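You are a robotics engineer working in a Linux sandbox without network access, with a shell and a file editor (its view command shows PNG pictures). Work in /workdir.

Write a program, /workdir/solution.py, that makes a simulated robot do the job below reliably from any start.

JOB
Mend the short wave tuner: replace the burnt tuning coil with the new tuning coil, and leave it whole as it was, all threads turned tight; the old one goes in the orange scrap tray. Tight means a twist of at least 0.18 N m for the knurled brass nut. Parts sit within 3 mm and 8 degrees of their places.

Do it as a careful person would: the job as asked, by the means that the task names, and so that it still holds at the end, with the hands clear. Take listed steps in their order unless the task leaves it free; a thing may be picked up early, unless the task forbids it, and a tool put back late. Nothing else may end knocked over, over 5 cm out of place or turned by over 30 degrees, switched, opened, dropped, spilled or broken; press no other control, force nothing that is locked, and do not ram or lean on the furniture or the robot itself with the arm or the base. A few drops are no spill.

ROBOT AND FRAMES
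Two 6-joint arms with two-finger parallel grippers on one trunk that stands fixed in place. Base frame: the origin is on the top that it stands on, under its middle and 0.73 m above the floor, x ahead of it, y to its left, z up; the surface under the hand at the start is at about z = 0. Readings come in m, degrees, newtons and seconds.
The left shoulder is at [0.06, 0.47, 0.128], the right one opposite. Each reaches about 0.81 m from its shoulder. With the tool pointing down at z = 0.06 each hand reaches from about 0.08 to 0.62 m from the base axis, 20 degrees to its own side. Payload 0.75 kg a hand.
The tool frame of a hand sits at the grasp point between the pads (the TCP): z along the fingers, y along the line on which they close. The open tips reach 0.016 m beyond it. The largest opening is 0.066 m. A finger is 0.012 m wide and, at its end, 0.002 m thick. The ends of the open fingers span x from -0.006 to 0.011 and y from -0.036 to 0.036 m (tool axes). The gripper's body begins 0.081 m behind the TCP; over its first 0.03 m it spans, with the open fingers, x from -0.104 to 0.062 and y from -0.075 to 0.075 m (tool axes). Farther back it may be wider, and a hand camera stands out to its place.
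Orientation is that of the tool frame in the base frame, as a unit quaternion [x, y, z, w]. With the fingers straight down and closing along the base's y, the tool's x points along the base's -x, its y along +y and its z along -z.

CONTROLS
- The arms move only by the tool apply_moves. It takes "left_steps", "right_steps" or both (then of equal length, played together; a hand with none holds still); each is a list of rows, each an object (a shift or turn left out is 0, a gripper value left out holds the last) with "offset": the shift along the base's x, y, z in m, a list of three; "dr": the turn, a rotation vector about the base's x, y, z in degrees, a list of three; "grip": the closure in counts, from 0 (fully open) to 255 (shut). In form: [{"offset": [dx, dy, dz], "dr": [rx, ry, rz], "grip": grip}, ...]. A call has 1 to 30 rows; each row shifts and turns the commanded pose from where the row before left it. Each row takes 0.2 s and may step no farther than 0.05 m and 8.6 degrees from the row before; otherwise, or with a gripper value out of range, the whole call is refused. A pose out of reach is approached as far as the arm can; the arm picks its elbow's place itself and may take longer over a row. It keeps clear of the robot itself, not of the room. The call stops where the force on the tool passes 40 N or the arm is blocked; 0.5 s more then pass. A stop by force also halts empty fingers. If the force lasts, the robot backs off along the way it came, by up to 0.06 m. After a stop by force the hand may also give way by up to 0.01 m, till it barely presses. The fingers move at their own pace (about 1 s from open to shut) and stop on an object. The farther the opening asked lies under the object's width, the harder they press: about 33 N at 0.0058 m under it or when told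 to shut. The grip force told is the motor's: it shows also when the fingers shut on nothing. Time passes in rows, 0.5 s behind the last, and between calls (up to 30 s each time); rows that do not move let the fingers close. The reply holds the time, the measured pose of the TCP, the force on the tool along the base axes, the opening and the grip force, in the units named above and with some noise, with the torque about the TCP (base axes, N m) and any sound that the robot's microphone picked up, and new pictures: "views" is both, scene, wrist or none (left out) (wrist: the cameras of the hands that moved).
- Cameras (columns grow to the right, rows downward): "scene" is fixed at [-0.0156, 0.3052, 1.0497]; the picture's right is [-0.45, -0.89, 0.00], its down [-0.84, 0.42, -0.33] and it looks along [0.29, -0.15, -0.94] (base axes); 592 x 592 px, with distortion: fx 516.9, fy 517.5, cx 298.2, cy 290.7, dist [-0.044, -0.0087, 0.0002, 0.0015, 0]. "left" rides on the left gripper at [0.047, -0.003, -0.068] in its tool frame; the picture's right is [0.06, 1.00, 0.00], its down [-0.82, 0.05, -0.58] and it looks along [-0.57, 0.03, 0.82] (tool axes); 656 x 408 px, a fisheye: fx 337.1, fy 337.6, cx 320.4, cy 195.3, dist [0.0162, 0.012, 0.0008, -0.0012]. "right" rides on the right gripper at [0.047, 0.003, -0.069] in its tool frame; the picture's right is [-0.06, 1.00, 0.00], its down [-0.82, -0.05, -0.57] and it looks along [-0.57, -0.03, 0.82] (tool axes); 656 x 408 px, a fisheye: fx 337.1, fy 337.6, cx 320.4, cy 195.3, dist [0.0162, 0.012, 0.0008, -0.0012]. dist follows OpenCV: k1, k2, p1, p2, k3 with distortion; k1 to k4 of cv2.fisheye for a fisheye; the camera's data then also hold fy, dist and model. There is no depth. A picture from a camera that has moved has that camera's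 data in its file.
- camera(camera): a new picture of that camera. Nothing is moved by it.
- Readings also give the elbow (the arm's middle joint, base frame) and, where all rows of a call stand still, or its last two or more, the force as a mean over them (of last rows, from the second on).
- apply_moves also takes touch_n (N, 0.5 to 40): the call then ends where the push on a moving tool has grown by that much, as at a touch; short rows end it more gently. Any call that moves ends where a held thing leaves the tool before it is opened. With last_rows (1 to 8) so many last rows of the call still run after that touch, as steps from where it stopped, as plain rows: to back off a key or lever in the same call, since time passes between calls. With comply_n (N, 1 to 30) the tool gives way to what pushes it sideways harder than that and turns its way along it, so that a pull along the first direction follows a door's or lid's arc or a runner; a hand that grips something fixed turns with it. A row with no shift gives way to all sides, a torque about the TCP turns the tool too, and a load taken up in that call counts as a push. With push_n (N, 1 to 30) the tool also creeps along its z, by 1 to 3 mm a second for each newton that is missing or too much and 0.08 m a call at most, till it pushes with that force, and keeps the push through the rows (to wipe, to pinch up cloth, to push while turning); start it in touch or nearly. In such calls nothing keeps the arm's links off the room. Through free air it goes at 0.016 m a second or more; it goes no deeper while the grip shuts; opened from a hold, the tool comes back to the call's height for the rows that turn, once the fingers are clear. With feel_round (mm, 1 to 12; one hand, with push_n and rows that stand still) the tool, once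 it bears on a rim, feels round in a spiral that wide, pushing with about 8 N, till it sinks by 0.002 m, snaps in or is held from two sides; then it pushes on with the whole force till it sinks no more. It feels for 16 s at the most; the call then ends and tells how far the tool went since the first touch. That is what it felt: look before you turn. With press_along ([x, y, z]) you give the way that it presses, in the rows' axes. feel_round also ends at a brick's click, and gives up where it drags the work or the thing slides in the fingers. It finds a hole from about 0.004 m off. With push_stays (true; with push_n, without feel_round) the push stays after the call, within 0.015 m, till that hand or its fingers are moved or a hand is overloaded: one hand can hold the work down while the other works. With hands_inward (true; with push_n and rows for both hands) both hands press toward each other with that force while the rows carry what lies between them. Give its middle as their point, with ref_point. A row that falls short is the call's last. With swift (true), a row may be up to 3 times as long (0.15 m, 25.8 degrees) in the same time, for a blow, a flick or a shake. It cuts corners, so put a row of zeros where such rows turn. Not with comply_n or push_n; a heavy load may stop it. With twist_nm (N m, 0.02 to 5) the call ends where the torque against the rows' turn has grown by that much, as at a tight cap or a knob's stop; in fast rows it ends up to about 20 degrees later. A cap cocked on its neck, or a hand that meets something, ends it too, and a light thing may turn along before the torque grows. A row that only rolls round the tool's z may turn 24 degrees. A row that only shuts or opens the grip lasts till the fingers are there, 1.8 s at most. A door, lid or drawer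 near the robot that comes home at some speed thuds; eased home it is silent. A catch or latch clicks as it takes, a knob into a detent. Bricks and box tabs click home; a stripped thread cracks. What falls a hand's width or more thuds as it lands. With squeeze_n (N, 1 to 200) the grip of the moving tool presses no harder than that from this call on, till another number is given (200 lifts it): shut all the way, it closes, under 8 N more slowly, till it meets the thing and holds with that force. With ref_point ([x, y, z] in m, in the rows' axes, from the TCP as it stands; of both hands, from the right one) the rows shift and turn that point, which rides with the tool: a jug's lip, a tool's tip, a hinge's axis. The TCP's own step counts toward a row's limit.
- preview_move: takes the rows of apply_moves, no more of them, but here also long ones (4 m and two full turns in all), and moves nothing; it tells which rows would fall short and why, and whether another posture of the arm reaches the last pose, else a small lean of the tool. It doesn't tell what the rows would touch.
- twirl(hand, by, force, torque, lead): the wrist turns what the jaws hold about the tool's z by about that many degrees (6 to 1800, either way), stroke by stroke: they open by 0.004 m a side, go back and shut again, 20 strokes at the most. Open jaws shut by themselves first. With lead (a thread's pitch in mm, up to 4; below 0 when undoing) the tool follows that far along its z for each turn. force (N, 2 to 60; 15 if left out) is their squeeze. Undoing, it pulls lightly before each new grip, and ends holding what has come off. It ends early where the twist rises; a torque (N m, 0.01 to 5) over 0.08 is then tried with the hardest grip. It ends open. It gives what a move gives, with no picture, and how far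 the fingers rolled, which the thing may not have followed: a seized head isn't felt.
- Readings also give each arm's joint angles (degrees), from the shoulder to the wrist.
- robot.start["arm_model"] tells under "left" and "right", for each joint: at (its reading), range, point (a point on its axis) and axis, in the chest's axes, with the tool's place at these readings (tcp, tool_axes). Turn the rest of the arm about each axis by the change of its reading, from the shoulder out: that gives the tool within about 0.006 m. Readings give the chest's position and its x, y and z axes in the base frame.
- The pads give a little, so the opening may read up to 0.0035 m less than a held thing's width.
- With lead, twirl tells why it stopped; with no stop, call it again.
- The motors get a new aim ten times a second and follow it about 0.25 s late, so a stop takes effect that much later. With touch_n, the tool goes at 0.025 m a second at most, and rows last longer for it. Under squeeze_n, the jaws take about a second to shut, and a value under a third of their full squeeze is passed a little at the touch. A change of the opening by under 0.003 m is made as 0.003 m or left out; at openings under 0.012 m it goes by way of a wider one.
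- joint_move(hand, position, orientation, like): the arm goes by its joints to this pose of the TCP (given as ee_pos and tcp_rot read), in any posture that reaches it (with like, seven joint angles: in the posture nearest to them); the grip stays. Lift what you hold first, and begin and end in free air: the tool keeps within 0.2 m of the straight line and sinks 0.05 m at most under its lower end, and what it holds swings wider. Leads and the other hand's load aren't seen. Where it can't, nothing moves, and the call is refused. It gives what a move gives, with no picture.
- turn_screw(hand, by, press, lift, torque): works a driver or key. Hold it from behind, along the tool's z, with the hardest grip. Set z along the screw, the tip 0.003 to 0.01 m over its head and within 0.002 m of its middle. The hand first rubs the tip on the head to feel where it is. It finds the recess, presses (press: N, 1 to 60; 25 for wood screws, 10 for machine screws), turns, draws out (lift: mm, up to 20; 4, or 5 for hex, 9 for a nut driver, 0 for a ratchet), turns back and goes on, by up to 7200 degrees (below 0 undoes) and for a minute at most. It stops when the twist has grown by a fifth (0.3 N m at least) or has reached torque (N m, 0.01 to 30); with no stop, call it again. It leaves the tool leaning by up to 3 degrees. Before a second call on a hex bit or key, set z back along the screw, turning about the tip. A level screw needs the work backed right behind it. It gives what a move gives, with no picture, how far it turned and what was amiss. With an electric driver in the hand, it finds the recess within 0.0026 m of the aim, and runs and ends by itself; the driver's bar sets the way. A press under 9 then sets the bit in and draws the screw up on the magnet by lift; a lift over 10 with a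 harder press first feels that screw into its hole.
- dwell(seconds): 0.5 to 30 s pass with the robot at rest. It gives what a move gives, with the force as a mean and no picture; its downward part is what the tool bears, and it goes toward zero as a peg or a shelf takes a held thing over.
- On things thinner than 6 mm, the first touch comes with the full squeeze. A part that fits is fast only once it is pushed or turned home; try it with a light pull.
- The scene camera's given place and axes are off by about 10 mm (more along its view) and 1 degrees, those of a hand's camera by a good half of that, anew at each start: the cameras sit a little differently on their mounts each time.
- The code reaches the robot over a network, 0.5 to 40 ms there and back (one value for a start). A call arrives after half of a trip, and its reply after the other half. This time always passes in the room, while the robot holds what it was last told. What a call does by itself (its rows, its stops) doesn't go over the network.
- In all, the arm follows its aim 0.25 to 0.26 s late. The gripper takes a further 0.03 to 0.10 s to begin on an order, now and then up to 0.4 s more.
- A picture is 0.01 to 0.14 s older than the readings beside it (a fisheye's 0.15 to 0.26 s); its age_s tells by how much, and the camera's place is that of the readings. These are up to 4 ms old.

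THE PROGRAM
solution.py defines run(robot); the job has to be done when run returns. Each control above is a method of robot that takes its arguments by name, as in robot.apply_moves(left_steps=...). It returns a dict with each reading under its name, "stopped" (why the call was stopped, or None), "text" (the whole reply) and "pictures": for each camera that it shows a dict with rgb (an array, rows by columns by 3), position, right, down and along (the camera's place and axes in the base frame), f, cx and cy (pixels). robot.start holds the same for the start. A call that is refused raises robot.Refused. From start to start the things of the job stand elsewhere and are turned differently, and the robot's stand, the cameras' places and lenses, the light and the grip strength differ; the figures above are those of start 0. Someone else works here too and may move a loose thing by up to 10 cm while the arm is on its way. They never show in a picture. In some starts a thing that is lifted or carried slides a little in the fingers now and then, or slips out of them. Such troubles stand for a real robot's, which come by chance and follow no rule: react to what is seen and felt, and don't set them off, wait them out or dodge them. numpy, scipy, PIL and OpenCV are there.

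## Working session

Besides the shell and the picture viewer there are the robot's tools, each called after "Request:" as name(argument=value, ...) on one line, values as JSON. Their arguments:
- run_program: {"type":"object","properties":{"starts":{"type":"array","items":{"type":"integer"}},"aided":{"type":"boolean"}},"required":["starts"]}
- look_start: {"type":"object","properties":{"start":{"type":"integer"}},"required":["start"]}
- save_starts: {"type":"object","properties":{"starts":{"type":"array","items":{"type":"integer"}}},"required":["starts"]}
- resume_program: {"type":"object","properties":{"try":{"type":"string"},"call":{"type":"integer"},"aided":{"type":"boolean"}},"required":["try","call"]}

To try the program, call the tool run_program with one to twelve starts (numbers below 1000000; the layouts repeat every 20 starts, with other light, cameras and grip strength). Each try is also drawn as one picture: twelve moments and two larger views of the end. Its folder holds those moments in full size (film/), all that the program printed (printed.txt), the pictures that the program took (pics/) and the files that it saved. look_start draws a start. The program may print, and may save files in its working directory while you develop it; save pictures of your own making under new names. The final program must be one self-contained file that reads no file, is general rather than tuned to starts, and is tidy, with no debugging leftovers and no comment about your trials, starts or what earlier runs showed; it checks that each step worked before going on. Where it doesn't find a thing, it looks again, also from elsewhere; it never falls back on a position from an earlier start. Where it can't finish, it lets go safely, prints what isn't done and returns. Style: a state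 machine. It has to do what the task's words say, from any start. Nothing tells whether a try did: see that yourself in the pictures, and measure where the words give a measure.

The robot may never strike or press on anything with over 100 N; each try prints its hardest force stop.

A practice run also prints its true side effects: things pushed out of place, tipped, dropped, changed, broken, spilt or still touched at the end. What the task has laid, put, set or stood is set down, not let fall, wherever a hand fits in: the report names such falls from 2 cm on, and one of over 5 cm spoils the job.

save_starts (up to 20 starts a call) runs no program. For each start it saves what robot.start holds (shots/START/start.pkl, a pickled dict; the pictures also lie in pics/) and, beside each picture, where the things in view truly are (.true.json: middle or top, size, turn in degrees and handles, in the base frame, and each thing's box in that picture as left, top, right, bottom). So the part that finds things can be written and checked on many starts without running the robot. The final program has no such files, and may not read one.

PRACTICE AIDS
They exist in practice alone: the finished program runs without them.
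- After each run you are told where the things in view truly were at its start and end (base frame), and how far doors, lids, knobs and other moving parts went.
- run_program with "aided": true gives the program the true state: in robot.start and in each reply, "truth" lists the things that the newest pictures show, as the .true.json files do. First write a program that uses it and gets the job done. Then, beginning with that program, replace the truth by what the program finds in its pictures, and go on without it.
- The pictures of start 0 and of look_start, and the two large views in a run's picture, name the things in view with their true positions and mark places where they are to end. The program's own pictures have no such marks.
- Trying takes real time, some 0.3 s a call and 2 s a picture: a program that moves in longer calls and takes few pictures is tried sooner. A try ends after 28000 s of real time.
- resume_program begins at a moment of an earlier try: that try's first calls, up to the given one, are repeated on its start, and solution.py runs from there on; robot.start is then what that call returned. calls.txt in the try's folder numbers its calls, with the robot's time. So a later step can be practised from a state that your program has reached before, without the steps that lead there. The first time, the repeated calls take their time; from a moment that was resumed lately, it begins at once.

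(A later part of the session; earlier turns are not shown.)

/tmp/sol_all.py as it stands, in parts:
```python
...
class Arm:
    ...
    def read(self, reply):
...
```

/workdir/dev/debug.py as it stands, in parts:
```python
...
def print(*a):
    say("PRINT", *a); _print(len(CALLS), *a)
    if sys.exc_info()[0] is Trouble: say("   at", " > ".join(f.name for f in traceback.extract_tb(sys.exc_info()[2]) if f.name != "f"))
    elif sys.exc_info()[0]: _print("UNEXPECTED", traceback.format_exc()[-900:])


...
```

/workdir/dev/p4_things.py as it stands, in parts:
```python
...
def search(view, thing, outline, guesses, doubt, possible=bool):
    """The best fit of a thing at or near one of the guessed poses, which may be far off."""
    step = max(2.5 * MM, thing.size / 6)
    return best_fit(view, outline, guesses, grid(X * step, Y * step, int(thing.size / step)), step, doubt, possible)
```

```bash
cd /workdir; cat dev/p8_hands.py
```

```text
# ---------------------------------------------------------------- handling

Plan = namedtuple("Plan", "arm grasp pose")
# Angles between the tool and a part's axis, the handiest first.
TILTS = np.array([0, 15, 25, 35, -55, 55, -48, 48, -62, 62, 90, -90, 72, -72, 108, -108, 125, -125, 140, -140,
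                  180, 155]) * DEG
# Where the mouth of a bore is tried, round the place at which the rod was seen.
TRIES = [np.zeros(3)] + [radius * level(angle * DEG) for radius, count in ((1.5 * MM, 6), (2.9 * MM, 10))
                         for angle in np.arange(count) * 360 / count]


def spins(pose):
    """The turns of a round part about its own axis at which it can be gripped."""
    angles = np.arange(0, 360, 15) if abs(pose.axis[2]) > 0.7 else (0, 180, 20, -20, 160, -160)
    return [pose @ upright(np.zeros(3), angle * DEG) for angle in angles]


def spun_like(pose, other):
    return Pose(pose.p, swing(other.axis, pose.axis) @ other.R)


def opening(part):
    return min(OPENING, 2 * part.radius + 15 * MM)


def backed(tool, part):
    """The tool drawn back from a grip until the fingers are clear of the part."""
    return tool + Z * 0.015 * norm(tool.axis[:2]) - tool.axis * (0.026 if part is NUT else 0.045)


class Hands:
    """Looking for things, taking them, carrying them and putting them on the board or the rod."""

    def __init__(self, link):
        self.robot = Robot(link)
        self.bench = Bench(self.robot)
        self.resting = set()
        self.attempt, self.setbacks = None, []

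    # ---- moving and looking

    def gap(self, arm):
        return clearance(arm, [arm.q], hand_spheres(arm), self.bench.solids())

    def nearest_arms(self, point):
        return sorted((arm for arm in self.robot.arms if not arm.held), key=lambda arm: norm(point - arm.shoulder))

    def travel(self, arm, pose, alone=True):
        other = self.robot.other(arm)
        if alone and not other.held:
            self.rest(other)
        self.resting.discard(arm)
        if arm.q[2] < STRETCHED and self.gap(arm) > 0.04:
            self.robot.bend_elbow(arm)
        goal = arm.posture(pose)
        path = goal is not None and route(arm, goal, self.bench.solids(), other)
        if not path or not self.robot.follow(arm, path, 0.03 if arm.held else 0.04):
            raise Trouble(f"the {arm.name} hand did not get where it had to go")
        if not arm.knows_aim and self.gap(arm) > 0.04:
            self.robot.reset_aim(arm)

    def rest(self, arm):
        if arm not in self.resting:
            self.travel(arm, pointing([0.28, 0.4 * arm.side, 0.2], -0.3 * arm.side), alone=False)
            self.resting.add(arm)

    def look(self, arm, sure=False):
        """A new view; it also shows how a held part hangs, and with `sure` it has to."""
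        view = self.bench.view(self.robot.picture(arm), arm)
        if arm.held and not self.bench.see_hold(view) and sure:
            raise Trouble(f"the {arm.held.part.name} does not hang as it should")
        return view

    def look_at(self, arm, point, away, swung=0.0, lean=0.0):
        """A view of `point`, under the fingertips and `away` from the camera; None if out of reach."""
        spot = Pose(-arm.mount.p - away * (turn(-Y * 19 * DEG) @ Z))
        for more, less in product((0, 12, 24, 36), (1, 0.5)):
            pose = pointing(point, heading(point - arm.shoulder) + swung * less, lean + more * DEG) @ spot
            if strain_of(arm, [pose], OPENING, self.bench.solids()) < 1:
                self.travel(arm, pose)
                if arm.width < OPENING - 4 * MM:
                    self.robot.grip(arm, OPENING)
                view = self.look(arm)
                self.bench.see_board(view)
                return view
        return None

    def views_of(self, known, away):
        """Views of the place where a thing was, then of all parts of the bench, the nearest first."""
        middle = np.array([0.35, 0, 0]) if known is None else known
        spots = [(x, y + self.bench.tuner.p[1]) for x in (0.22, 0.34, 0.46) for y in (-0.34, -0.09, 0.17, 0.42)]
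        spots += product((0.02, 0.11), (-0.27, -0.13, 0.13, 0.27))
        sweep = sorted((np.array([x, y, 0.02]) for x, y in spots), key=lambda point: norm(point - middle))
        near = [] if known is None else [(known, away, 0.0), (known, away + 0.06, 45 * DEG)]
        for point, away, swung in near + [(point, 0.3, 0.0) for point in sweep]:
            for arm in self.nearest_arms(point):
                view = self.look_at(arm, point, away, swung)
                if view:
                    yield view
                    break

    def find_tuner(self):
        known = self.bench.tuner @ np.array([0, 0.02, 0.08]) if self.bench.survey.knows_tuner else None
        for view in self.views_of(known, 0.22):
            if self.bench.see_tuner(view):
                return view
        raise Trouble("the tuner is nowhere to be seen")

    def calibrate(self):
        """Measures how far the arms' readings are off, from three views of the tuner with each hand."""
        bench = self.bench
        for arm in self.robot.arms:
            for swung, lean, away in ((0, 10, 0.25), (35, 15, 0.17), (-35, 30, 0.17)):
                view = self.look_at(arm, bench.tuner @ np.array([0, 0.01, 0.09]), away, swung * DEG, lean * DEG)
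                if view and not bench.see_tuner(view):
                    raise Trouble("the tuner is not where it was")
            if arm not in bench.survey.known_mounts:
                raise Trouble(f"the {arm.name} camera does not show its fingers clearly")

    def find(self, thing, near=None):
        bench = self.bench
        if thing in bench.on_rod and bench.see(self.find_tuner(), thing):
            return
        pose = bench.pose_of(thing)
        for view in self.views_of(near if pose is None else thing.middle(pose), 0.2):
            bench.refresh(view, without=thing)
            if bench.see(view, thing):
                return self.look_at_end(thing)
        bench.forget(thing)
        raise Trouble(f"the {thing.name} is nowhere to be seen")

    def look_at_end(self, thing):
        """Looks along a can or a nut that lies on its side, whose two ends look alike from above."""
        pose = self.bench.pose_of(thing)
        if thing in (CAN, NUT) and abs(pose.axis[2]) < 0.7:
            middle = thing.middle(pose)
            for arm in self.nearest_arms(middle):
                swung = np.clip(wrap(heading(pose.axis) - heading(middle - arm.shoulder), np.pi), -55 * DEG, 55 * DEG)
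                view = self.look_at(arm, middle, 0.18, swung, 24 * DEG)
                if view and self.bench.see(view, thing):
                    return

    # ---- planning

    def rise(self, part, pose):
        """How far a part has to be lifted from `pose` to be free."""
        on_rod = self.bench.is_on_rod(pose)
        return max(0.0, ROD_TOP + part.length + 15 * MM - pose.p[2]) if on_rod else 0.045

    def note_setback(self):
        if self.attempt:
            self.setbacks.append(self.attempt)
        self.attempt = None

    def reluctance(self, tool):
        """Grows once more than one attempt with the tool at about this pose has come to nothing."""
        changes = [tool.change_from(failed) / np.repeat([0.04, 30 * DEG], 3) for failed in self.setbacks]
        return max(0, sum(np.exp(-change @ change) for change in changes) - 1)

    def best_spin(self, arm, part, grasp, poses, lifting=True):
        """The least strain at which the arm can take or leave the part at one of the poses, and that pose.

        The can is kept facing the way it did, unless that is awkward.
        """
        solids, best = self.bench.solids(part), (np.inf, None)
        for rank, pose in enumerate(poses):
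            rise = Z * self.rise(part, pose) * lifting
            for spun in spins(pose):
                tool = spun @ grasp
                strain = strain_of(arm, [tool, backed(tool, part), tool + rise], opening(part), solids)
                strain += 4 * abs(tool.R[2, 1]) + rank / len(poses) + self.reluctance(tool)
                if part is CAN and arm.held:
                    strain += min(1, 4 * norm(spun.change_from(load_pose(arm))[3:]))
                best = min(best, (strain, spun), key=lambda pair: pair[0])
            if best[0] < (rank + 1) / len(poses) + 0.5:
                break
        return best

    def plan(self, part, targets=None):
        """An arm and a grasp that suit the part where it is and at one of the targets; or None.

        Without targets the part is to be turned or pressed where it is, with the tool along its axis.
        """
        pose, best = self.bench.pose_of(part), (np.inf, None)
        beyonds = part.beyonds if pose.axis[2] < 0.7 else part.beyonds[:1]
        for rank, tilt in enumerate([0.0] if targets is None else TILTS):
            for arm, beyond in product(self.robot.arms, beyonds):
                grasp = part.grasp(tilt, beyond)
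                strain, spun = self.best_spin(arm, part, grasp, [pose], targets is not None)
                strain += 0.1 * rank + (beyond - beyonds[0]) / (5 * MM)
                if targets is not None and strain < best[0]:
                    strain += self.best_spin(arm, part, grasp, targets)[0]
                best = min(best, (strain, Plan(arm, grasp, spun)), key=lambda pair: pair[0])
            if best[0] < 0.1 * rank + 1:
                break
        return best[1]

    def standing_room(self, part):
        return [] if part.pins else [part.standing(spot) for spot in self.bench.free_spots(part, PARKING[part])]

    def lying_room(self, part, lean=0.0):
        """Lying poses at the free places, first with the top towards a shoulder, whence it is easily stood up."""
        spots = self.bench.free_spots(part, SPARE_ROOM)
        homewards = [heading(min((arm.shoulder - spot for arm in self.robot.arms), key=norm)) for spot in spots]
        return [part.lying(spot, home + way * DEG, lean)
                for way in (0, 30, -30, 60, -60, 90, -90, 135, -135, 180) for spot, home in zip(spots, homewards)]

    def inverted_room(self, part):
        return [Pose(spot, turn(Y * np.pi)) for spot in self.bench.free_spots(part, SPARE_ROOM)]

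    @property
    def rooms(self):
        return self.standing_room, self.lying_room, self.inverted_room

    # ---- taking and leaving

    def sight(self, arm, part, expected):
        """A close view of a part that should be at `expected`, and the pose that it shows."""
        view = self.look(arm)
        located = part in self.bench.on_rod and self.bench.see_tuner(view)
        pose = self.bench.see(view, part) or (self.bench.pose_of(part) if located else None)
        if pose is None or norm(pose.p - expected.p) > 10 * MM or pose.axis @ expected.axis < np.cos(12 * DEG):
            raise Trouble(f"the {part.name} is not where it was")
        return view, spun_like(Pose(pose.p) if part in self.bench.on_rod else pose, expected)

    def take(self, part, plan, alone=True):
        """Grips the part as planned; returns the last view of it from before."""
        if plan is None:
            raise Trouble(f"no hand can take the {part.name} where it is")
        robot, arm, self.attempt = self.robot, plan.arm, plan.pose @ plan.grasp
        self.travel(arm, backed(self.attempt, part), alone)
        if abs(arm.width - opening(part)) > 3 * MM:
            robot.grip(arm, opening(part))
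        view, pose = self.sight(arm, part, plan.pose)
        robot.go(arm, pose @ plan.grasp + Z * 2 * MM, 0.012)
        self.close_on(arm, part, pose, plan.grasp)
        return view, pose

    def close_on(self, arm, part, pose, grasp):
        self.robot.settle(arm, pose @ grasp, across=0.8 * MM, height=1.2 * MM, angle=1.5 * DEG)
        if norm(arm.tool.p - pose @ grasp.p) > 3.5 * MM:
            raise Trouble(f"the fingers do not get round the {part.name}")
        self.robot.grip(arm, 0, part.squeeze)
        if not arm.spans(part):
            raise Trouble(f"the fingers missed the {part.name}")
        arm.held = Hold(part, grasp + Z * (pose.inv() @ arm.tool.p - grasp.p)[2])
        if part in self.bench.on_rod:
            self.bench.survey.loosen(1 * MM, 0.5 * DEG)
        self.bench.forget(part)

    def lift(self, arm):
        start = arm.tool
        rise = self.rise(arm.held.part, load_pose(arm))
        for _ in range(3):
            if rise < 7 * MM or self.robot.feel(arm, start.p[2] + 7 * MM - arm.tool.p[2]):
                break
            self.robot.exert(arm, np.zeros(3), rows=2)
        else:
            raise Trouble(f"the {arm.held.part.name} does not come free")
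        self.robot.go(arm, start + Z * rise, 0.012, free=False)
        return self.look(arm)

    def release(self, arm):
        part, pose = arm.held.part, load_pose(arm)
        self.robot.exert(arm, np.zeros(3), rows=2)
        self.robot.grip(arm, opening(part))
        arm.held, self.attempt = None, None
        self.bench.note(part, pose)
        if part in self.bench.on_rod:
            self.bench.survey.loosen(1 * MM, 0.5 * DEG)

    def let_go(self, arm):
        part = arm.held.part
        self.release(arm)
        self.robot.go(arm, backed(arm.tool, part), 0.015, free=False)

    def spin_for(self, arm, targets):
        part, grasp = arm.held
        for spare in (0, 5 * MM):
            _, pose = self.best_spin(arm, part, grasp, [target + Z * spare for target in targets])
            if pose is not None:
                self.attempt = pose @ grasp
                return pose - Z * spare
        raise Trouble(f"the {arm.name} hand cannot put the {part.name} down as it holds it")

    def lower(self, arm, pose):
        """Lowers the held part until it rests at about `pose`; tells how much higher it stays."""
        if load_pose(arm).p[2] > pose.p[2] + 6 * MM:
            self.robot.go(arm, pose @ arm.held.grasp + Z * 4 * MM, 0.01, free=False)
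        self.robot.feel(arm, min(pose.p[2] - load_pose(arm).p[2], 0) - 6 * MM)
        return load_pose(arm).p[2] - pose.p[2]

    def set_down(self, arm, targets):
        """Sets the held part down at one of the poses that `targets()` gives, looking once more from above."""
        for _ in range(4):
            pose = self.spin_for(arm, targets())
            self.travel(arm, pose @ arm.held.grasp + Z * 0.045)
            self.bench.refresh(self.look(arm))
            target = min(targets(), key=lambda target: norm(target.p - pose.p), default=None)
            if target and norm(target.p - pose.p) < 8 * MM and (load_pose(arm).axis @ pose.axis) > np.cos(8 * DEG):
                if self.lower(arm, spun_like(target, pose)) > 12 * MM:
                    raise Trouble(f"something is in the way of the {arm.held.part.name}")
                return self.let_go(arm)
        raise Trouble(f"the place for the {arm.held.part.name} does not stay put")

    def park(self, arm):
        """Sets the held part down at a free place, if need be on its rim."""
        part, grasp = arm.held
        for room in [*self.rooms, *(partial(self.lying_room, lean=lean * DEG) for lean in (25, -25, 50, -50))]:
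            if self.best_spin(arm, part, grasp, [pose + Z * 5 * MM for pose in room(part)])[1]:
                return self.set_down(arm, lambda: room(part))
        raise Trouble(f"there is no place for the {part.name} as it is held")

    def put_aside(self, part):
        """Brings a part to a free place, as near upright as one grip can."""
        plan = next(filter(None, (self.plan(part, room(part)) for room in self.rooms)), None)
        self.take(part, plan)
        self.lift(plan.arm)
        self.park(plan.arm)

    def look_past_load(self, arm, tool, view):
        """Sights the rod from as near the pose `tool` as the held part and the fingers allow, if they do."""
        tuner, solids, missed = self.bench.tuner, self.bench.solids(), []
        case = TUNER.outline(tuner.inv() @ (tool @ arm.mount.p))
        marks = [Z * ROD_TOP, Z * (ROD_TOP - 10 * MM), *(edges.points for edges in case)]
        marks = tuner @ (np.vstack(marks) + ring(6 * MM, 0, None, 6).points[:, None])
        for shift in sorted(grid(X * 0.012, Y * 0.012, 9), key=norm):
            shown = view.shows(view.project(view.tool @ (tool + shift).inv() @ marks)).all(0)
            promising = shown[:2].all() and shown.sum() > 22 and all(norm(shift - old) > 0.02 for old in missed)
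            if promising and len(missed) < 3 and strain_of(arm, [tool + shift], arm.width, solids) < np.inf:
                self.travel(arm, tool + shift)
                if self.bench.see_tuner(self.look(arm, sure=True)):
                    return
                missed.append(shift)
        if missed:
            raise Trouble("the tuner is not where it was")
        self.travel(arm, tool)

    def slip_on(self, arm, view):
        """Lowers the held part over the rod as far as it goes by itself."""
        robot, bench, part = self.robot, self.bench, arm.held.part
        spun = self.spin_for(arm, [bench.tuner + Z * part.loose])
        above = Z * self.rise(part, spun)
        self.look_past_load(arm, spun @ arm.held.grasp + above, view)
        if norm((bench.tuner.p - spun.p)[:2]) > 15 * MM:
            raise Trouble("the tuner has moved")
        loose = Pose(bench.tuner.p + Z * part.loose, spun.R)
        robot.go(arm, loose @ arm.held.grasp + above, 0.012)
        entry = loose + Z * (ROD_TOP + part.mouth - part.loose)
        for count, offset in enumerate(TRIES):
            if count % 3 == 0:
                robot.go(arm, entry @ arm.held.grasp + offset + Z * 4 * MM, 0.012, free=False)
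                self.look(arm, sure=True)
            goal, mouth = entry @ arm.held.grasp + offset, arm.held.grasp.inv() @ (-Z * part.mouth)
            robot.go(arm, goal + Z * 2.5 * MM, 0.006, free=False)
            robot.settle(arm, goal + Z * 2.5 * MM, across=0.35 * MM, height=1.3 * MM, angle=0.8 * DEG, point=mouth)
            robot.feel(arm, ROD_TOP - 5 * MM - (arm.tool @ mouth)[2], mouth)
            if (arm.tool @ mouth)[2] < ROD_TOP - 3 * MM:
                self.look(arm)
                return self.lower(arm, loose + offset / 2)
        raise Trouble(f"the {part.name} does not go over the rod")
```

```bash
cd /workdir; cat dev/p2_arm.py
```

```text
# ---------------------------------------------------------------- the arms

JOINTS = [0, 1, 3, 4, 5, 6]
SHOULDER, WRIST, ALL_JOINTS = 1, [3, 4, 5], [0, 1, 2, 3, 4, 5]
STRETCHED = 16 * DEG
OPENING, LIGHT_PUSH, LIGHT_PULL = 0.066, 4.5, 7.0
STIFFNESS = np.array([43.0, 265.0, 227.0, 10.0, 37.0, 10.4])
FRICTION_BAND = np.array([0.27, 0.6, 0.39, 0.15, 0.15, 0.35]) * DEG
# Joint zeros, shift of the arm's foot, give of shoulder and elbow, camera shift and turn.
ERROR_SIZES = np.r_[np.array([1.2, 1.0, 1.2, 3.0, 2.0, 3.0]) * DEG, [4 * MM] * 3, [0.005] * 2,
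                    4 * MM, 4 * MM, 7 * MM, [0.4 * DEG] * 3]


class Arm:
    """Kinematics of one arm, with the errors of its readings as far as they are known.

    `q` holds the joint readings and `aim` the commanded joints.  They differ by
    the arm's droop and by a slack that friction keeps within `band` of `bias`.
    """

    def __init__(self, name, start):
        model, chest = start["arm_model"][name], np.array(start["chest position"])
        self.name = name
        self.zero = np.array(model["at"])[JOINTS] * DEG
        self.limits = np.array(model["range"])[JOINTS] * DEG
        self.points = np.array(model["point"])[JOINTS] + chest
        self.axes = unit(np.array(model["axis"])[JOINTS])
        self.tcp = Pose(model["tcp"] + chest, Rotation.from_matrix(np.transpose(model["tool_axes"])).as_matrix())
        self.shoulder = self.points[1]
        self.side = np.sign(self.shoulder[1])
        self.clockwise = np.sign(self.axes[5] @ self.tcp.axis)
        self.errors = np.zeros(len(ERROR_SIZES))
        self.bias, self.band = np.zeros(6), FRICTION_BAND.copy()
        self.held, self.knows_aim = None, True
        self.read(start)
        self.given_mount = self.chain(self.q)[0].inv() @ camera_pose(start["pictures"][name])
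        self.aim = self.q + self.droop(self.q)
        aimed, _, axes = self.chain(self.aim)
        off_plumb = pointing(aimed.p, 0.0).change_from(aimed)[3:]
        if norm(off_plumb) < 2 * DEG:
            self.aim += self.band * (np.linalg.pinv(axes.T * self.band) @ off_plumb)

    @property
    def rolled(self):
        return self.clockwise * self.q[5]

    def spans(self, part):
        return abs(self.width - 2 * part.radius + 1 * MM) < 4 * MM

    def check_hold(self):
        if self.held and not self.spans(self.held.part):
            raise Trouble(f"the {self.held.part.name} has left the fingers")

    def read(self, reply):
        key = self.name + "_"
        pose = Pose(reply[key + "ee_pos"], Rotation.from_quat(reply[key + "tcp_rot"]).as_matrix())
        coarse = np.array(reply[key + "joint angles"])[JOINTS] * DEG
        at, joints, axes = self.chain(coarse)
        weights = np.r_[[1 / (0.1 * MM)] * 3, [1 / (0.05 * DEG)] * 3]
        rows = self.jacobian(at.p, joints, axes) * weights[:, None]
        self.q = coarse + np.linalg.solve(rows.T @ rows + np.eye(6) / (0.04 * DEG) ** 2,
                                          rows.T @ (weights * pose.change_from(at)))
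        self.width = reply[key + "gripper_width"]
        wrench, by_shoulder = np.r_[reply[key + "wrist_force"], reply[key + "ft_torque"]], rows[:, SHOULDER] / weights
        self.upthrust = wrench @ by_shoulder / by_shoulder[2]
        self.twist = -wrench[3:] @ pose.axis

    def chain(self, q):
        """The tool's pose as read at joint angles q, with each joint's place and axis."""
        R, t, joints, axes = np.eye(3), np.zeros(3), [], []
        for point, axis, angle in zip(self.points, self.axes, q - self.zero):
            joints.append(R @ point + t)
            axes.append(R @ axis)
            R = R @ turn(axis * angle)
            t = joints[-1] - R @ point
        return Pose(t, R) @ self.tcp, np.array(joints), np.array(axes)

    @staticmethod
    def jacobian(point, joints, axes):
        return np.vstack([cross(axes, point - joints).T, axes.T])

    def true_chain(self, q):
        angles = q + self.errors[:6]
        angles[1:3] += self.errors[9:11] * (q - self.zero)[1:3]
        pose, joints, axes = self.chain(angles)
        return pose + self.errors[6:9], joints + self.errors[6:9], axes

    @property
    def tool(self):
        return self.true_chain(self.q)[0]

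    @property
    def mount(self):
        return self.given_mount.moved(self.errors[11:])

    @property
    def slack(self):
        return self.aim - self.q - self.droop(self.q) - self.bias

    def droop(self, q):
        """How far the command has to lead the joints to carry the arm's own weight."""
        tool, joints, axes = self.chain(q)
        torques = np.zeros(6)
        for count, point, weight in ((2, joints[2], 8.2), (3, joints[4], 6.5), (6, tool @ (-0.1 * Z), 1.2)):
            torques[:count] += weight * cross(axes, point - joints)[:count, 2]
        return torques / STIFFNESS

    def strain(self, force, point=np.zeros(3)):
        """How far the command has to lead the joints for the tool's `point` to exert `force`."""
        tool, joints, axes = self.chain(self.q)
        return self.jacobian(tool @ point, joints, axes)[:3].T @ force / STIFFNESS

    def learn(self, way):
        """Takes the friction's bias and band from the end of a free move, in which the joints last went `way`."""
        surprise = np.clip(self.slack - way * self.band, -0.6 * DEG, 0.6 * DEG) * np.abs(way)
        self.bias = self.bias + 0.35 * surprise
        self.band = np.clip(self.band + 0.15 * way * surprise, 0.5 * FRICTION_BAND, 2.5 * FRICTION_BAND)

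    def sensitivity(self, q, point):
        """How each error moves a pose at `point` that rides with the camera."""
        tool, joints, axes = self.true_chain(q)
        by_joint = self.jacobian(point, joints, axes)
        by_mount = lever(point - tool @ self.mount.p) @ np.kron(np.eye(2), tool.R)
        return np.hstack([by_joint, np.eye(6)[:, :3], (by_joint * (q - self.zero))[:, 1:3], by_mount])

    def solve(self, pose, seed, chain=None):
        """Joint readings near `seed` that truly put the tool at `pose`, or None."""
        q = seed.copy()
        for _ in range(15):
            at, joints, axes = (chain or self.true_chain)(q)
            miss = pose.change_from(at)
            if np.abs(miss).max() < 2e-5:
                return q
            rows = self.jacobian(at.p, joints, axes)
            step = np.linalg.solve(rows.T @ rows + 1e-5 * np.eye(6), rows.T @ miss)
            q += step * min(1, 0.5 / np.abs(step).max())
        return None

    def posture(self, pose):
        """Joint readings for `pose` with the elbow up and a positive wrist bend, or None."""
        wrist = pose @ (self.tcp.inv() @ self.points[4])
        if norm(wrist - self.shoulder) > norm(np.diff(self.points[[1, 2, 4]], axis=0)).sum() - 2 * MM:
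            return None
        swung = wrap(heading(wrist - self.shoulder) - heading(self.points[4] - self.shoulder))
        q = np.array([self.zero[0] + swung * self.axes[0, 2], 0, 90 * DEG, 0, 90 * DEG, 0])
        for _ in range(5):
            _, joints, axes = self.true_chain(q)
            step = np.linalg.lstsq(self.jacobian(joints[4], joints, axes)[:3, :3], wrist - joints[4], rcond=None)[0]
            q[:3] += step * min(1, 0.6 / max(np.abs(step).max(), 1e-9))
        at, _, axes = self.true_chain(q)
        q[3] = np.arctan2(cross(at.axis, pose.axis) @ axes[3], at.axis @ pose.axis)
        q[4] = np.arccos(np.clip(axes[3] @ pose.axis, -1, 1))
        at, _, axes = self.true_chain(q)
        q[5] = turn_of(swing(pose.axis, at.axis) @ pose.R @ at.R.T) @ axes[5]
        q = self.solve(pose, q)
        if q is not None:
            q[[3, 5]] = wrap(q[[3, 5]])
        return q

    def postures(self, poses):
        """Postures for a row of nearby poses, up to the first that is out of reach."""
        found = [self.posture(poses[0])]
        for pose in poses[1:]:
            if self.ease(found[-1]) > 0:
                found.append(self.solve(pose, found[-1]))
        return found

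    def ease(self, q):
        """How far posture q is from joint limits, a stretched or folded elbow and a straight wrist."""
        if q is None:
            return -np.inf
        return min((q - self.limits[:, 0]).min(), (self.limits[:, 1] - q).min(),
                   (q[2] - STRETCHED) / 2, 153 * DEG - q[2], q[4] - 10 * DEG, 130 * DEG - abs(q[3]))

    def line(self, goal, q):
        """Postures along the straight line from posture q to the true pose `goal`, or None."""
        here = self.true_chain(q)[0]
        change = goal.change_from(here)
        count = int(max(norm(change[:3]) / 0.012, norm(change[3:]) / (5 * DEG))) + 1
        path = []
        for k in range(1, count + 1):
            q = self.solve(here.moved(change * k / count), q)
            if q is None or (q < self.limits[:, 0]).any() or (q > self.limits[:, 1]).any():
                return None
            path.append(q)
        return path


class Robot:
    """The robot's calls, with moves in true places and the joints' friction allowed for."""

    def __init__(self, link):
        self.link = link
        self.left, self.right = Arm("left", link.start), Arm("right", link.start)
        self.arms = (self.left, self.right)
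        self.at_rest, self.heard = True, ""

    def other(self, arm):
        return self.right if arm is self.left else self.left

    def call(self, name, **arguments):
        reply = getattr(self.link, name)(**arguments)
        if "left_ee_pos" in reply:
            for arm in self.arms:
                arm.read(reply)
        self.at_rest, self.heard = name in ("dwell", "camera"), str(reply.get("heard"))
        return reply

    def picture(self, arm):
        if not self.at_rest:
            self.call("dwell", seconds=0.6)
        arm.check_hold()
        return self.call("camera", camera=arm.name)["pictures"][arm.name]

    def grip(self, arm, width, squeeze=200):
        counts = int(round(255 * (1 - np.clip(width / OPENING, 0, 1))))
        self.call("apply_moves", **{arm.name + "_steps": [{"grip": counts}]}, squeeze_n=squeeze)

    def command(self, arm, aims):
        """Plays one row for each commanded posture; tells whether all of them ran."""
        poses = [arm.chain(q)[0] for q in [arm.aim] + list(aims)]
        rows = [b.change_from(a) for a, b in zip(poses, poses[1:])]
        steps = [{"offset": row[:3].tolist(), "dr": (row[3:] / DEG).tolist()} for row in rows]
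        replies = (self.call("apply_moves", **{arm.name + "_steps": steps[first:first + 30]})
                   for first in range(0, len(steps), 30))
        done = not any(reply["stopped"] or "out of reach" in reply["text"] for reply in replies)
        arm.aim = aims[-1] if done else arm.q + 0.7 * arm.droop(arm.q)
        arm.knows_aim &= done
        arm.check_hold()
        return done

    def reset_aim(self, arm):
        """Makes the commanded pose exactly what it is taken to be, which a stop leaves in doubt."""
        pose, arm.knows_aim = arm.chain(arm.aim)[0], True
        self.call("joint_move", hand=arm.name, position=pose.p.tolist(), like=np.insert(arm.aim / DEG, 2, 0).tolist(),
                  orientation=Rotation.from_matrix(pose.R).as_quat().tolist())

    def bend_elbow(self, arm):
        """Draws in a stretched arm by its joints; led along a line, its elbow might bend the wrong way."""
        q = arm.q + (45 * DEG - arm.q[2]) * np.array([0, -0.55, 1, 0, -0.45, 0])
        arm.aim = q + arm.droop(q)
        self.reset_aim(arm)

    def shift_aim(self, arm, change, rows):
        return self.command(arm, np.linspace(arm.aim, arm.aim + change, rows + 1)[1:])

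    def follow(self, arm, path, pace=0.03, free=True):
        """Goes through the postures of `path`, at about `pace` metres a row."""
        slack, aims = arm.slack, [arm.aim]
        for last, q in zip([arm.q] + list(path), path):
            way = np.sign(q - last) * (np.abs(q - last) > 0.02 * DEG)
            slack = np.where(way, way * arm.band, np.clip(slack, -arm.band / 2, arm.band / 2))
            aims.append(q + arm.droop(q) + arm.bias + slack)
        aims = np.array(aims)
        poses = [arm.chain(q)[0] for q in aims]
        changes = np.array([b.change_from(a) for a, b in zip(poses, poses[1:])])
        costs = np.max([norm(changes[:, :3]) / pace, norm(changes[:, 3:]) / min(7 * DEG, 5 * pace),
                        np.abs(np.diff(aims, axis=0)).max(1) / (7 * DEG)], axis=0)
        marks = np.r_[0, np.cumsum(costs + 1e-9)]
        speeds = np.r_[0.5, np.ones(int(np.ceil(marks[-1]))), 0.4]
        stops = np.cumsum(speeds) / speeds.sum() * marks[-1]
        done = self.command(arm, np.transpose([np.interp(stops, marks, column) for column in aims.T]))
        if done and free:
            arm.learn(way)
        return done

    def go(self, arm, goal, pace=0.02, free=True):
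        path = arm.line(goal, arm.q)
        if path is None or not self.follow(arm, path, pace, free):
            raise Trouble(f"the {arm.name} hand did not get where it had to go")

    def settle(self, arm, goal, across, height, angle, point=np.zeros(3)):
        """Corrects the pose at the tool's `point`, by the light wrist joints where they suffice.

        The joints stick and slip, so the tolerances are widened as the attempts go on.
        """
        tolerance = np.array([across, across, height, angle, angle, angle])
        for leeway in np.r_[np.ones(3), np.linspace(1, 3, 10)]:
            tool, joints, axes = arm.true_chain(arm.q)
            miss = np.r_[goal @ point - tool @ point, goal.change_from(tool)[3:]] / tolerance
            if max(norm(miss[:2]), np.abs(miss[2:]).max()) < leeway:
                return
            rows = arm.jacobian(tool @ point, joints, axes) / tolerance[:, None]
            for chosen in (WRIST, [0] + WRIST, [0, 2] + WRIST, ALL_JOINTS):
                step = np.zeros(6)
                step[chosen] = np.linalg.lstsq(rows[:, chosen], miss, rcond=None)[0]
                if np.abs(miss - rows @ step).max() < 0.75:
                    break
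            self.follow(arm, [arm.q + step])

    def exert(self, arm, force, point=np.zeros(3), rows=4):
        """Leans the command so that the tool, where it is, exerts about `force`."""
        strain = arm.strain(force, point)
        friction = arm.band * np.clip(strain / (0.3 * arm.band), -1, 1)
        return self.shift_aim(arm, strain + friction - arm.slack, rows)

    def feel(self, arm, rise, point=np.zeros(3)):
        """Lightly raises or lowers the tool's `point`; tells whether nothing held it back.

        Only the shoulder moves, so that no sticking joint can send the point astray.
        """
        way, goal, moved = np.sign(rise), (arm.tool @ point)[2] + rise, np.inf
        for _ in range(8 + int(abs(rise) / (2 * MM))):
            tool, joints, axes = arm.true_chain(arm.q)
            left = way * (goal - (tool @ point)[2])
            rate = way * arm.jacobian(tool @ point, joints, axes)[2, SHOULDER]
            lead = np.sign(rate) * arm.slack[SHOULDER] - arm.band[SHOULDER]
            if left < 0.7 * MM:
                return True
            if moved < 0.7 * MM and not -LIGHT_PULL < arm.upthrust < LIGHT_PUSH and way * arm.upthrust < 0:
                break
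            step = min(left + 0.5 * MM, 2 * MM) / rate + np.sign(rate) * max(0, -lead) * 0.7
            if not self.shift_aim(arm, np.eye(6)[SHOULDER] * step, 3):
                break
            moved = way * (arm.tool @ point - tool @ point)[2]
        return False

    def roll(self, arm, angle, step=20 * DEG):
        """Turns the tool clockwise about its own axis, by the last joint alone."""
        return self.shift_aim(arm, np.eye(6)[5] * arm.clockwise * angle, int(abs(angle) / step) + 1)
```

```bash
cd /workdir; cat dev/debug.py; cat dev/t_seat.py; cat dev/t_up.py
```

```text
# ======================= dev logging only =======================
import pickle, traceback, time, sys
np.set_printoptions(precision=1, suppress=True, linewidth=200)
LOG, VIEWS, CALLS = [], [], []


def say(*a):
    LOG.append(f"{len(CALLS):4d} " + " ".join(str(x) for x in a))


def md(d):
    return np.r_[d[:3] * 1e3, d[3:] / DEG]


class Logged:
    def __init__(self, link):
        self.link, self.start, self.Refused = link, link.start, link.Refused
        self.truth = None

    def __getattr__(self, name):
        def call(**k):
            r = getattr(self.link, name)(**k)
            CALLS.append((name, k, {x: y for x, y in r.items() if x not in ("pictures",)}))
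            if name == "camera": self.truth = r.get("truth")
            extra = [l for l in r["text"].split("\n") if not l.startswith(("time_s", "left_", "right_", "chest", "left joints", "right joints", "truth", "head pan")) and name != "camera"]
            if extra: say("!!", extra)
            return r
        return call


def wrap_method(cls, name, after, before=None):
    orig = getattr(cls, name)
    def f(self, *a, **k):
        if before: before(self, *a, **k)
        r = orig(self, *a, **k)
        if after: after(self, r, *a, **k)
        return r
    f.__name__, f.__doc__ = orig.__name__, orig.__doc__
    setattr(cls, name, f)


FITS = []
_fit = fit
def fit(views, outline, *a, **k):
    f = _fit(views, outline, *a, **k); FITS.append(f); return f
_best = best_fit
def best_fit(*a, **k):
    f = _best(*a, **k); FITS.append(f); return f

TRUE = {NUT: "knurled brass nut", CAN: "screening can", NEW: "new tuning coil", BURNT: "burnt tuning coil", TRAY: "orange scrap tray", TUNER: "tuner case", STAND: ""}
JOB = []
def true_of(thing):
    for t in JOB[0].robot.link.truth or []:
        if t["name"] == TRUE[thing] and "centre" in t: return t
def vs_truth(thing, pose):
    t = true_of(thing)
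    if not t or pose is None: return ""
    c = pose @ (-Z * thing.length / 2) if isinstance(thing, Part) else pose @ np.array([0, 0.04 * (thing is TUNER), t["centre"][2]])
    return f"err {(c - t['centre']) * 1e3} tilt {np.arccos(np.clip(pose.axis[2], -1, 1)) / DEG:.0f}/{t['tilt']}"
_pl = plausible
def plausible(f): FITS.append(f); return _pl(f)
_cv = convincing
def convincing(f): FITS.append(f); return _cv(f)
def lastfit():
    return f"{FITS[-1].found}/{FITS[-1].share:.2f}" if FITS else "-"
def on_view(self, v, pic, arm):
    VIEWS.append(dict(call=len(CALLS), arm=arm.name, pic=pic, q=arm.q, width=arm.width, errors=arm.errors, gain=v.gain, tuner=(self.tuner.p, self.tuner.R),
                      on_rod={p.name: z for p, z in self.on_rod.items()}, places={p.name: (x.p, x.R) for p, x in self.places.items()},
                      held=arm.held and (arm.held.part.name, arm.held.grasp.p, arm.held.grasp.R), truth=JOB[0].robot.link.truth))
    say("view", len(VIEWS) - 1, arm.name)
wrap_method(Bench, "view", on_view)
wrap_method(Bench, "see", lambda s, r, v, t, **k: say("  see", t.name, lastfit(), None if r is None else (r.p * 1e3), "rod" if t in s.on_rod else "", vs_truth(t, r)), lambda *a, **k: FITS.clear())
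PRE = {}
def pre_tuner(s, v): FITS.clear(); PRE["t"] = v.pose.inv() @ (s.tuner @ (Z * ROD_TOP))
wrap_method(Bench, "see_tuner", lambda s, r, v: say("  tuner", r, len(FITS), lastfit(), "rod moved in view", v.pose.R @ (v.pose.inv() @ (s.tuner @ (Z * ROD_TOP)) - PRE["t"]) * 1e3, vs_truth(TUNER, s.tuner)), pre_tuner)
def pre_hold(s, v): FITS.clear(); PRE["h"] = v.arm.held.grasp
wrap_method(Bench, "see_hold", lambda s, r, v: say("  hold", r, len(FITS), lastfit(), "change", md(v.arm.held.grasp.inv().change_from(PRE["h"].inv())), vs_truth(v.arm.held.part, load_pose(v.arm))), pre_hold)
def state_of(arm):
    o = f"{arm.name[0]} w {arm.width * 1e3:.1f} up {arm.upthrust:.1f} tw {arm.twist:.2f}"
    p = load_pose(arm) if arm.held else arm.tool
    return o + f" {'load' if arm.held else 'tool'} {(JOB[0].bench.tuner.inv() @ p).p * 1e3}"
wrap_method(Hands, "plan", lambda s, r, part, *a, **k: say("plan", part.name, r and (r.arm.name, round(np.arctan2(r.grasp.axis[0], -r.grasp.axis[2]) / DEG), r.arm.posture(r.pose @ r.grasp) / DEG)))
wrap_method(Hands, "close_on", lambda s, r, arm, *a: say("gripped", state_of(arm)))
wrap_method(Hands, "lower", lambda s, r, arm, *a: say("lowered", f"{r * 1e3:.1f}", state_of(arm)))
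wrap_method(Robot, "reset_aim", lambda s, r, arm: say("  reset aim", arm.slack / DEG))
wrap_method(Robot, "exert", lambda s, r, arm, force, *a, **k: say("  exert", force, state_of(arm)))
wrap_method(Robot, "roll", lambda s, r, arm, angle, *a, **k: say("  roll", round(angle / DEG, 1), state_of(arm)))
wrap_method(Robot, "feel", lambda s, r, arm, rise, *a, **k: say("  feel", round(rise * 1e3, 1), r, len(CALLS) - PRE["f"], state_of(arm)), lambda *a, **k: PRE.update(f=len(CALLS)))
wrap_method(Robot, "settle", lambda s, r, arm, *a, **k: say("  settle", len(CALLS) - PRE["s"], md(a[0].change_from(arm.tool))), lambda *a, **k: PRE.update(s=len(CALLS)))
for _n in [n for n, f in vars(Job).items() if callable(f) and f.__doc__ and f.__doc__[0].islower()]:
    wrap_method(Job, _n, None, lambda s, *a, n=_n: say("STATE", n))
_stripe = stripe_heading
def stripe_heading(v, p):
    r = _stripe(v, p); say("  stripe", r and round(r / DEG, 1)); return r
_print = print
def print(*a):
    say("PRINT", *a); _print(len(CALLS), *a)
    if sys.exc_info()[0] is Trouble: say("   at", " > ".join(f.name for f in traceback.extract_tb(sys.exc_info()[2]) if f.name != "f"))
    elif sys.exc_info()[0]: _print("UNEXPECTED", traceback.format_exc()[-900:])


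def run(robot):
    job = Job(Logged(robot)); JOB.append(job)
    try:
        job.run()
    except Exception:
        print(traceback.format_exc()[-900:])
    finally:
        open("log.txt", "w").write("\n".join(LOG) + "\n")
        pickle.dump(dict(start=robot.start, views=VIEWS, calls=CALLS), open("views.pkl", "wb"))
"""true angle of the nut past engagement + 6 turns; and first undo"""
from lib import *
for p in sorted(glob.glob(f'../runs/{sys.argv[1]}_*/views.pkl')):
    n=p.split('/')[2]; R=Run(n); L=open(f'../runs/{n}/log.txt').read().split('\n')
    t0=[int(l[:4]) for l in L if 'STATE tighten_nut' in l]
    if not t0: print(n,'-'); continue
    ys=[]
    for v in R.views:
        t={x['name']:x for x in v['truth'] or [] if 'centre' in x}
        if v['call']>t0[-1] and 'knurled brass nut' in t: ys.append(t['knurled brass nut']['yaw']-t.get('tuner case',{'yaw':-90})['yaw'])
    d=-np.diff(ys); d=(d+20)%360-20
    print(n,'past',round(d.sum()-2160),d.round(),[l[11:] for l in L if 'nut took' in l][-1:])
from lib import *
r=Run(sys.argv[1]); a=Arm(sys.argv[2],r.d['start'])
for k in range(int(sys.argv[3]),int(sys.argv[4])):
    n,ar,x=r.calls[k-1]
    if n=='camera': continue
    a.read(x); print(k,n[:5],a.chain(a.q)[0].p*1e3,a.q/DEG,round(a.upthrust,1),x[a.name+'_wrist_force'])
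```

```bash
cd /workdir; cat > dev/t_sink.py <<'EOF'
import glob,re,sys
import numpy as np
for p in sorted(glob.glob('../runs/03[3-9]_*/log.txt')):
    L=open(p).read().split('\n')
    on=False; rows=[]
    for l in L:
        if 'STATE plug_new_coil' in l: on=True; rows=[]
        elif 'STATE put_on_can' in l: break
        elif on and 'exert' in l:
            m=re.search(r'exert \[\s*\S+\s+\S+\s+(\S+?)\s*\].*up (\S+) .*\[(.*)\]',l)
            if m and float(m.group(1))<-1: rows.append((-float(m.group(1)),float(m.group(2)),float(m.group(3).split()[2])))
    if rows:
        r=np.array(rows); print(p.split('/')[2], 'F',r[-1,0],'up',r[-1,1],'z0',r[0,2],'sink before last',round(r[0,2]-r[max(-2,-len(r)),2],1),'last',round(r[0,2]-r[-1,2],1))
EOF
cd dev; python3 t_sink.py; grep -n "class Part" -A75 p4_things.py | head -130
```

```text
033_start101 F 12.0 up 15.3 z0 119.6 sink before last 0.0 last 1.1
033_start111 F 16.0 up 17.5 z0 120.1 sink before last 0.2 last 1.4
033_start112 F 16.0 up 20.4 z0 118.9 sink before last 0.4 last 1.6
033_start114 F 22.0 up 21.7 z0 119.6 sink before last 0.7 last 1.6
033_start115 F 24.0 up 26.8 z0 119.7 sink before last 0.3 last 1.6
033_start117 F 22.0 up 22.1 z0 118.9 sink before last 0.3 last 1.5
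033_start122 F 18.0 up 21.6 z0 119.6 sink before last 0.2 last 1.2
033_start123 F 20.0 up 21.3 z0 120.1 sink before last 0.1 last 1.1
033_start125 F 14.0 up 19.0 z0 120.3 sink before last 0.0 last 0.8
033_start126 F 18.0 up 22.1 z0 120.1 sink before last 0.3 last 1.3
033_start130 F 14.0 up 18.5 z0 119.9 sink before last 0.2 last 1.2
033_start136 F 22.0 up 25.9 z0 119.8 sink before last 0.1 last 1.2
034_start101 F 14.0 up 19.4 z0 119.8 sink before last 0.1 last 0.8
034_start114 F 24.0 up 23.4 z0 119.8 sink before last 0.7 last 2.1
034_start124 F 16.0 up 19.0 z0 119.5 sink before last 0.2 last 1.4
034_start127 F 22.0 up 24.4 z0 120.1 sink before last 0.5 last 1.3
034_start130 F 18.0 up 20.5 z0 120.0 sink before last 0.4 last 1.3
034_start131 F 14.0 up 17.4 z0 120.1 sink before last 0.1 last 1.1
034_start135 F 20.0 up 21.2 z0 119.5 sink before last 0.7 last 1.7
034_start138 F 14.0 up 18.3 z0 119.4 sink before last 0.1 last 1.0
035_start115 F 22.0 up 22.7 z0 119.5 sink before last 0.3 last 1.2
035_start135 F 16.0 up 20.1 z0 119.4 sink before last 0.2 last 1.1
035_start137 F 30.0 up 30.1 z0 119.5 sink before last 0.5 last 1.6
035_start139 F 22.0 up 23.6 z0 119.8 sink before last 0.2 last 1.6
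035_start141 F 18.0 up 22.2 z0 119.2 sink before last 0.4 last 1.4
035_start143 F 20.0 up 25.3 z0 120.1 sink before last 0.3 last 1.4
035_start155 F 16.0 up 21.3 z0 120.1 sink before last 0.1 last 1.3
035_start175 F 16.0 up 17.3 z0 120.1 sink before last 0.3 last 1.6
036_start200 F 26.0 up 28.1 z0 120.1 sink before last 0.6 last 1.5
036_start201 F 22.0 up 23.7 z0 119.6 sink before last 0.3 last 1.2
036_start202 F 16.0 up 20.8 z0 120.0 sink before last 0.1 last 1.1
036_start203 F 18.0 up 21.9 z0 119.5 sink before last 0.0 last 1.1
036_start204 F 18.0 up 20.5 z0 119.7 sink before last 0.3 last 1.2
036_start205 F 18.0 up 21.5 z0 119.6 sink before last 0.1 last 0.9
036_start206 F 24.0 up 27.3 z0 119.4 sink before last 0.7 last 1.4
036_start207 F 26.0 up 25.8 z0 120.6 sink before last 0.8 last 2.1
036_start208 F 22.0 up 24.6 z0 119.0 sink before last 0.3 last 1.5
036_start209 F 18.0 up 21.1 z0 119.7 sink before last 0.3 last 1.2
037_start210 F 22.0 up 21.8 z0 119.4 sink before last 0.6 last 1.7
037_start211 F 16.0 up 19.6 z0 119.6 sink before last 0.2 last 1.3
037_start212 F 18.0 up 22.5 z0 119.1 sink before last 0.5 last 1.5
037_start213 F 36.0 up 36.3 z0 120.2 sink before last 10.8 last 12.2
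037_start214 F 26.0 up 27.4 z0 119.9 sink before last 0.5 last 1.6
037_start215 F 22.0 up 22.5 z0 119.5 sink before last 0.6 last 1.7
037_start216 F 24.0 up 27.0 z0 120.3 sink before last 0.3 last 2.1
037_start217 F 20.0 up 22.5 z0 119.9 sink before last 0.6 last 1.5
037_start218 F 40.0 up 2.7 z0 120.0 sink before last 9.6 last 10.1
037_start219 F 20.0 up 23.3 z0 120.1 sink before last 0.2 last 1.1
160:class Part:
161-    """A round part; its frame lies in the middle of its top face, with z out of that face.
162-
163-    The rod enters its bore at the depth `mouth`.  Laid on the rod, its top comes
164-    to the height `loose`, and pressed or screwed down to the height `home`.
165-    """
166-
167-    pins, squeeze = 0.0, 200
168-    doubt = spread([4 * MM, 4 * MM, 2.5 * MM], [1.5 * DEG, 1.5 * DEG, 8 * DEG])
169-
170-    def __init__(self):
171-        self.size = self.radius
172-        self.length = self.height + self.pins
173-
174-    def held_outline(self, eye):
175-        return self.outline(eye)
176-
177-    def solid(self, pose):
178-        return Cylinder(pose, self.radius, -self.length, 0)
179-
180-    def surface(self, pose):
181-        """Points all over the part."""
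182-        depths = np.linspace(0, self.length, 2 + int(self.length / 0.02))
183-        return pose @ np.vstack([ring(r, -depth, None, count).points for depth in depths
184-                                 for r, count in ((self.radius, 16), (self.radius / 2, 4))])
185-
186-    def grasp(self, tilt, beyond):
187-        """The tool's pose in the part's frame, with the grip point `beyond` the tool's centre."""
188-        return pointing(-Z * self.grip_depth, 0.0, tilt) @ Pose(-Z * beyond)
189-
190-    def standing(self, place):
191-        return Pose(place + Z * self.length)
192-
193-    def middle(self, pose):
194-        return pose @ (-Z * self.length / 2)
195-
196-    def flipped(self, pose):
197-        return pose @ Pose(-Z * self.height, turn(Y * np.pi))
198-
199-    def lying(self, place, way, lean=0.0):
200-        """The part on its side over `place`, with its top towards the heading `way` and raised by `lean`."""
201-        middle = place + Z * (self.radius * np.cos(lean) + self.length / 2 * abs(np.sin(lean)))
202-        return Pose(middle, turn(Z * way) @ turn(Y * (np.pi / 2 - lean))) @ Pose(Z * self.length / 2)
203-
204-    def rests(self, view, pixel, ground):
205-        """The poses in which the part would show at `pixel`."""
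206-        top, side = (view.at_height(pixel, ground + rise) - Z * rise for rise in (self.length, self.radius))
207-        return ([self.standing(top), Pose(top, turn(Y * np.pi))]
208-                + [self.lying(side, way) for way in np.arange(0, 360, 15) * DEG])
209-
210-
211-class Nut(Part):
212-    name, colour = "nut", staticmethod(is_brass)
213-    radius, height, grip_depth, beyonds = 12.6 * MM, 13 * MM, 5 * MM, (12 * MM, 15 * MM)
214-    mouth, home, loose = 13 * MM, ROD_TOP, ROD_TOP + 5.5 * MM
215-    head, collar = 9.8 * MM, 8.6 * MM
216-
217-    def flipped(self, pose):
218-        return pose @ Pose(-Z * self.head, turn(Y * np.pi))
219-
220-    def held_outline(self, eye):
221-        return [edges._replace(test=either(edges.test, glare_edge)) for edges in self.outline(eye)]
222-
223-    def outline(self, eye):
224-        """A knurled head on a narrower collar.  From the side, its faces mirror the board and lose their colour."""
225-        head, collar, test = self.head, self.collar, brass_edge
226-        if abs(eye[2] + head / 2) < 0.37 * norm(eye):
227-            rim = seam(eye, self.radius, -head, -Z, test)
228-            return [seam(eye, self.radius, 0, Z, test), only(rim, np.abs(rim.points @ unit(cross(Z, eye))) > collar),
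229-                    seam(eye, collar, -self.height, -Z, test), *flanks(eye, self.radius, -head, 0, test)]
230-        edges = cylinder_outline(eye, self.radius, -head, 0, test)
231-        edges.append(ring(collar, -self.height, meets(is_brass, is_brass), 32) if eye[2] < 0
232-                     else half_ring(eye, self.radius, 0, thread_edge, True))
233-        return edges + holes(eye, self.height, 3.2 * MM, thread_edge)
234-
235-
```

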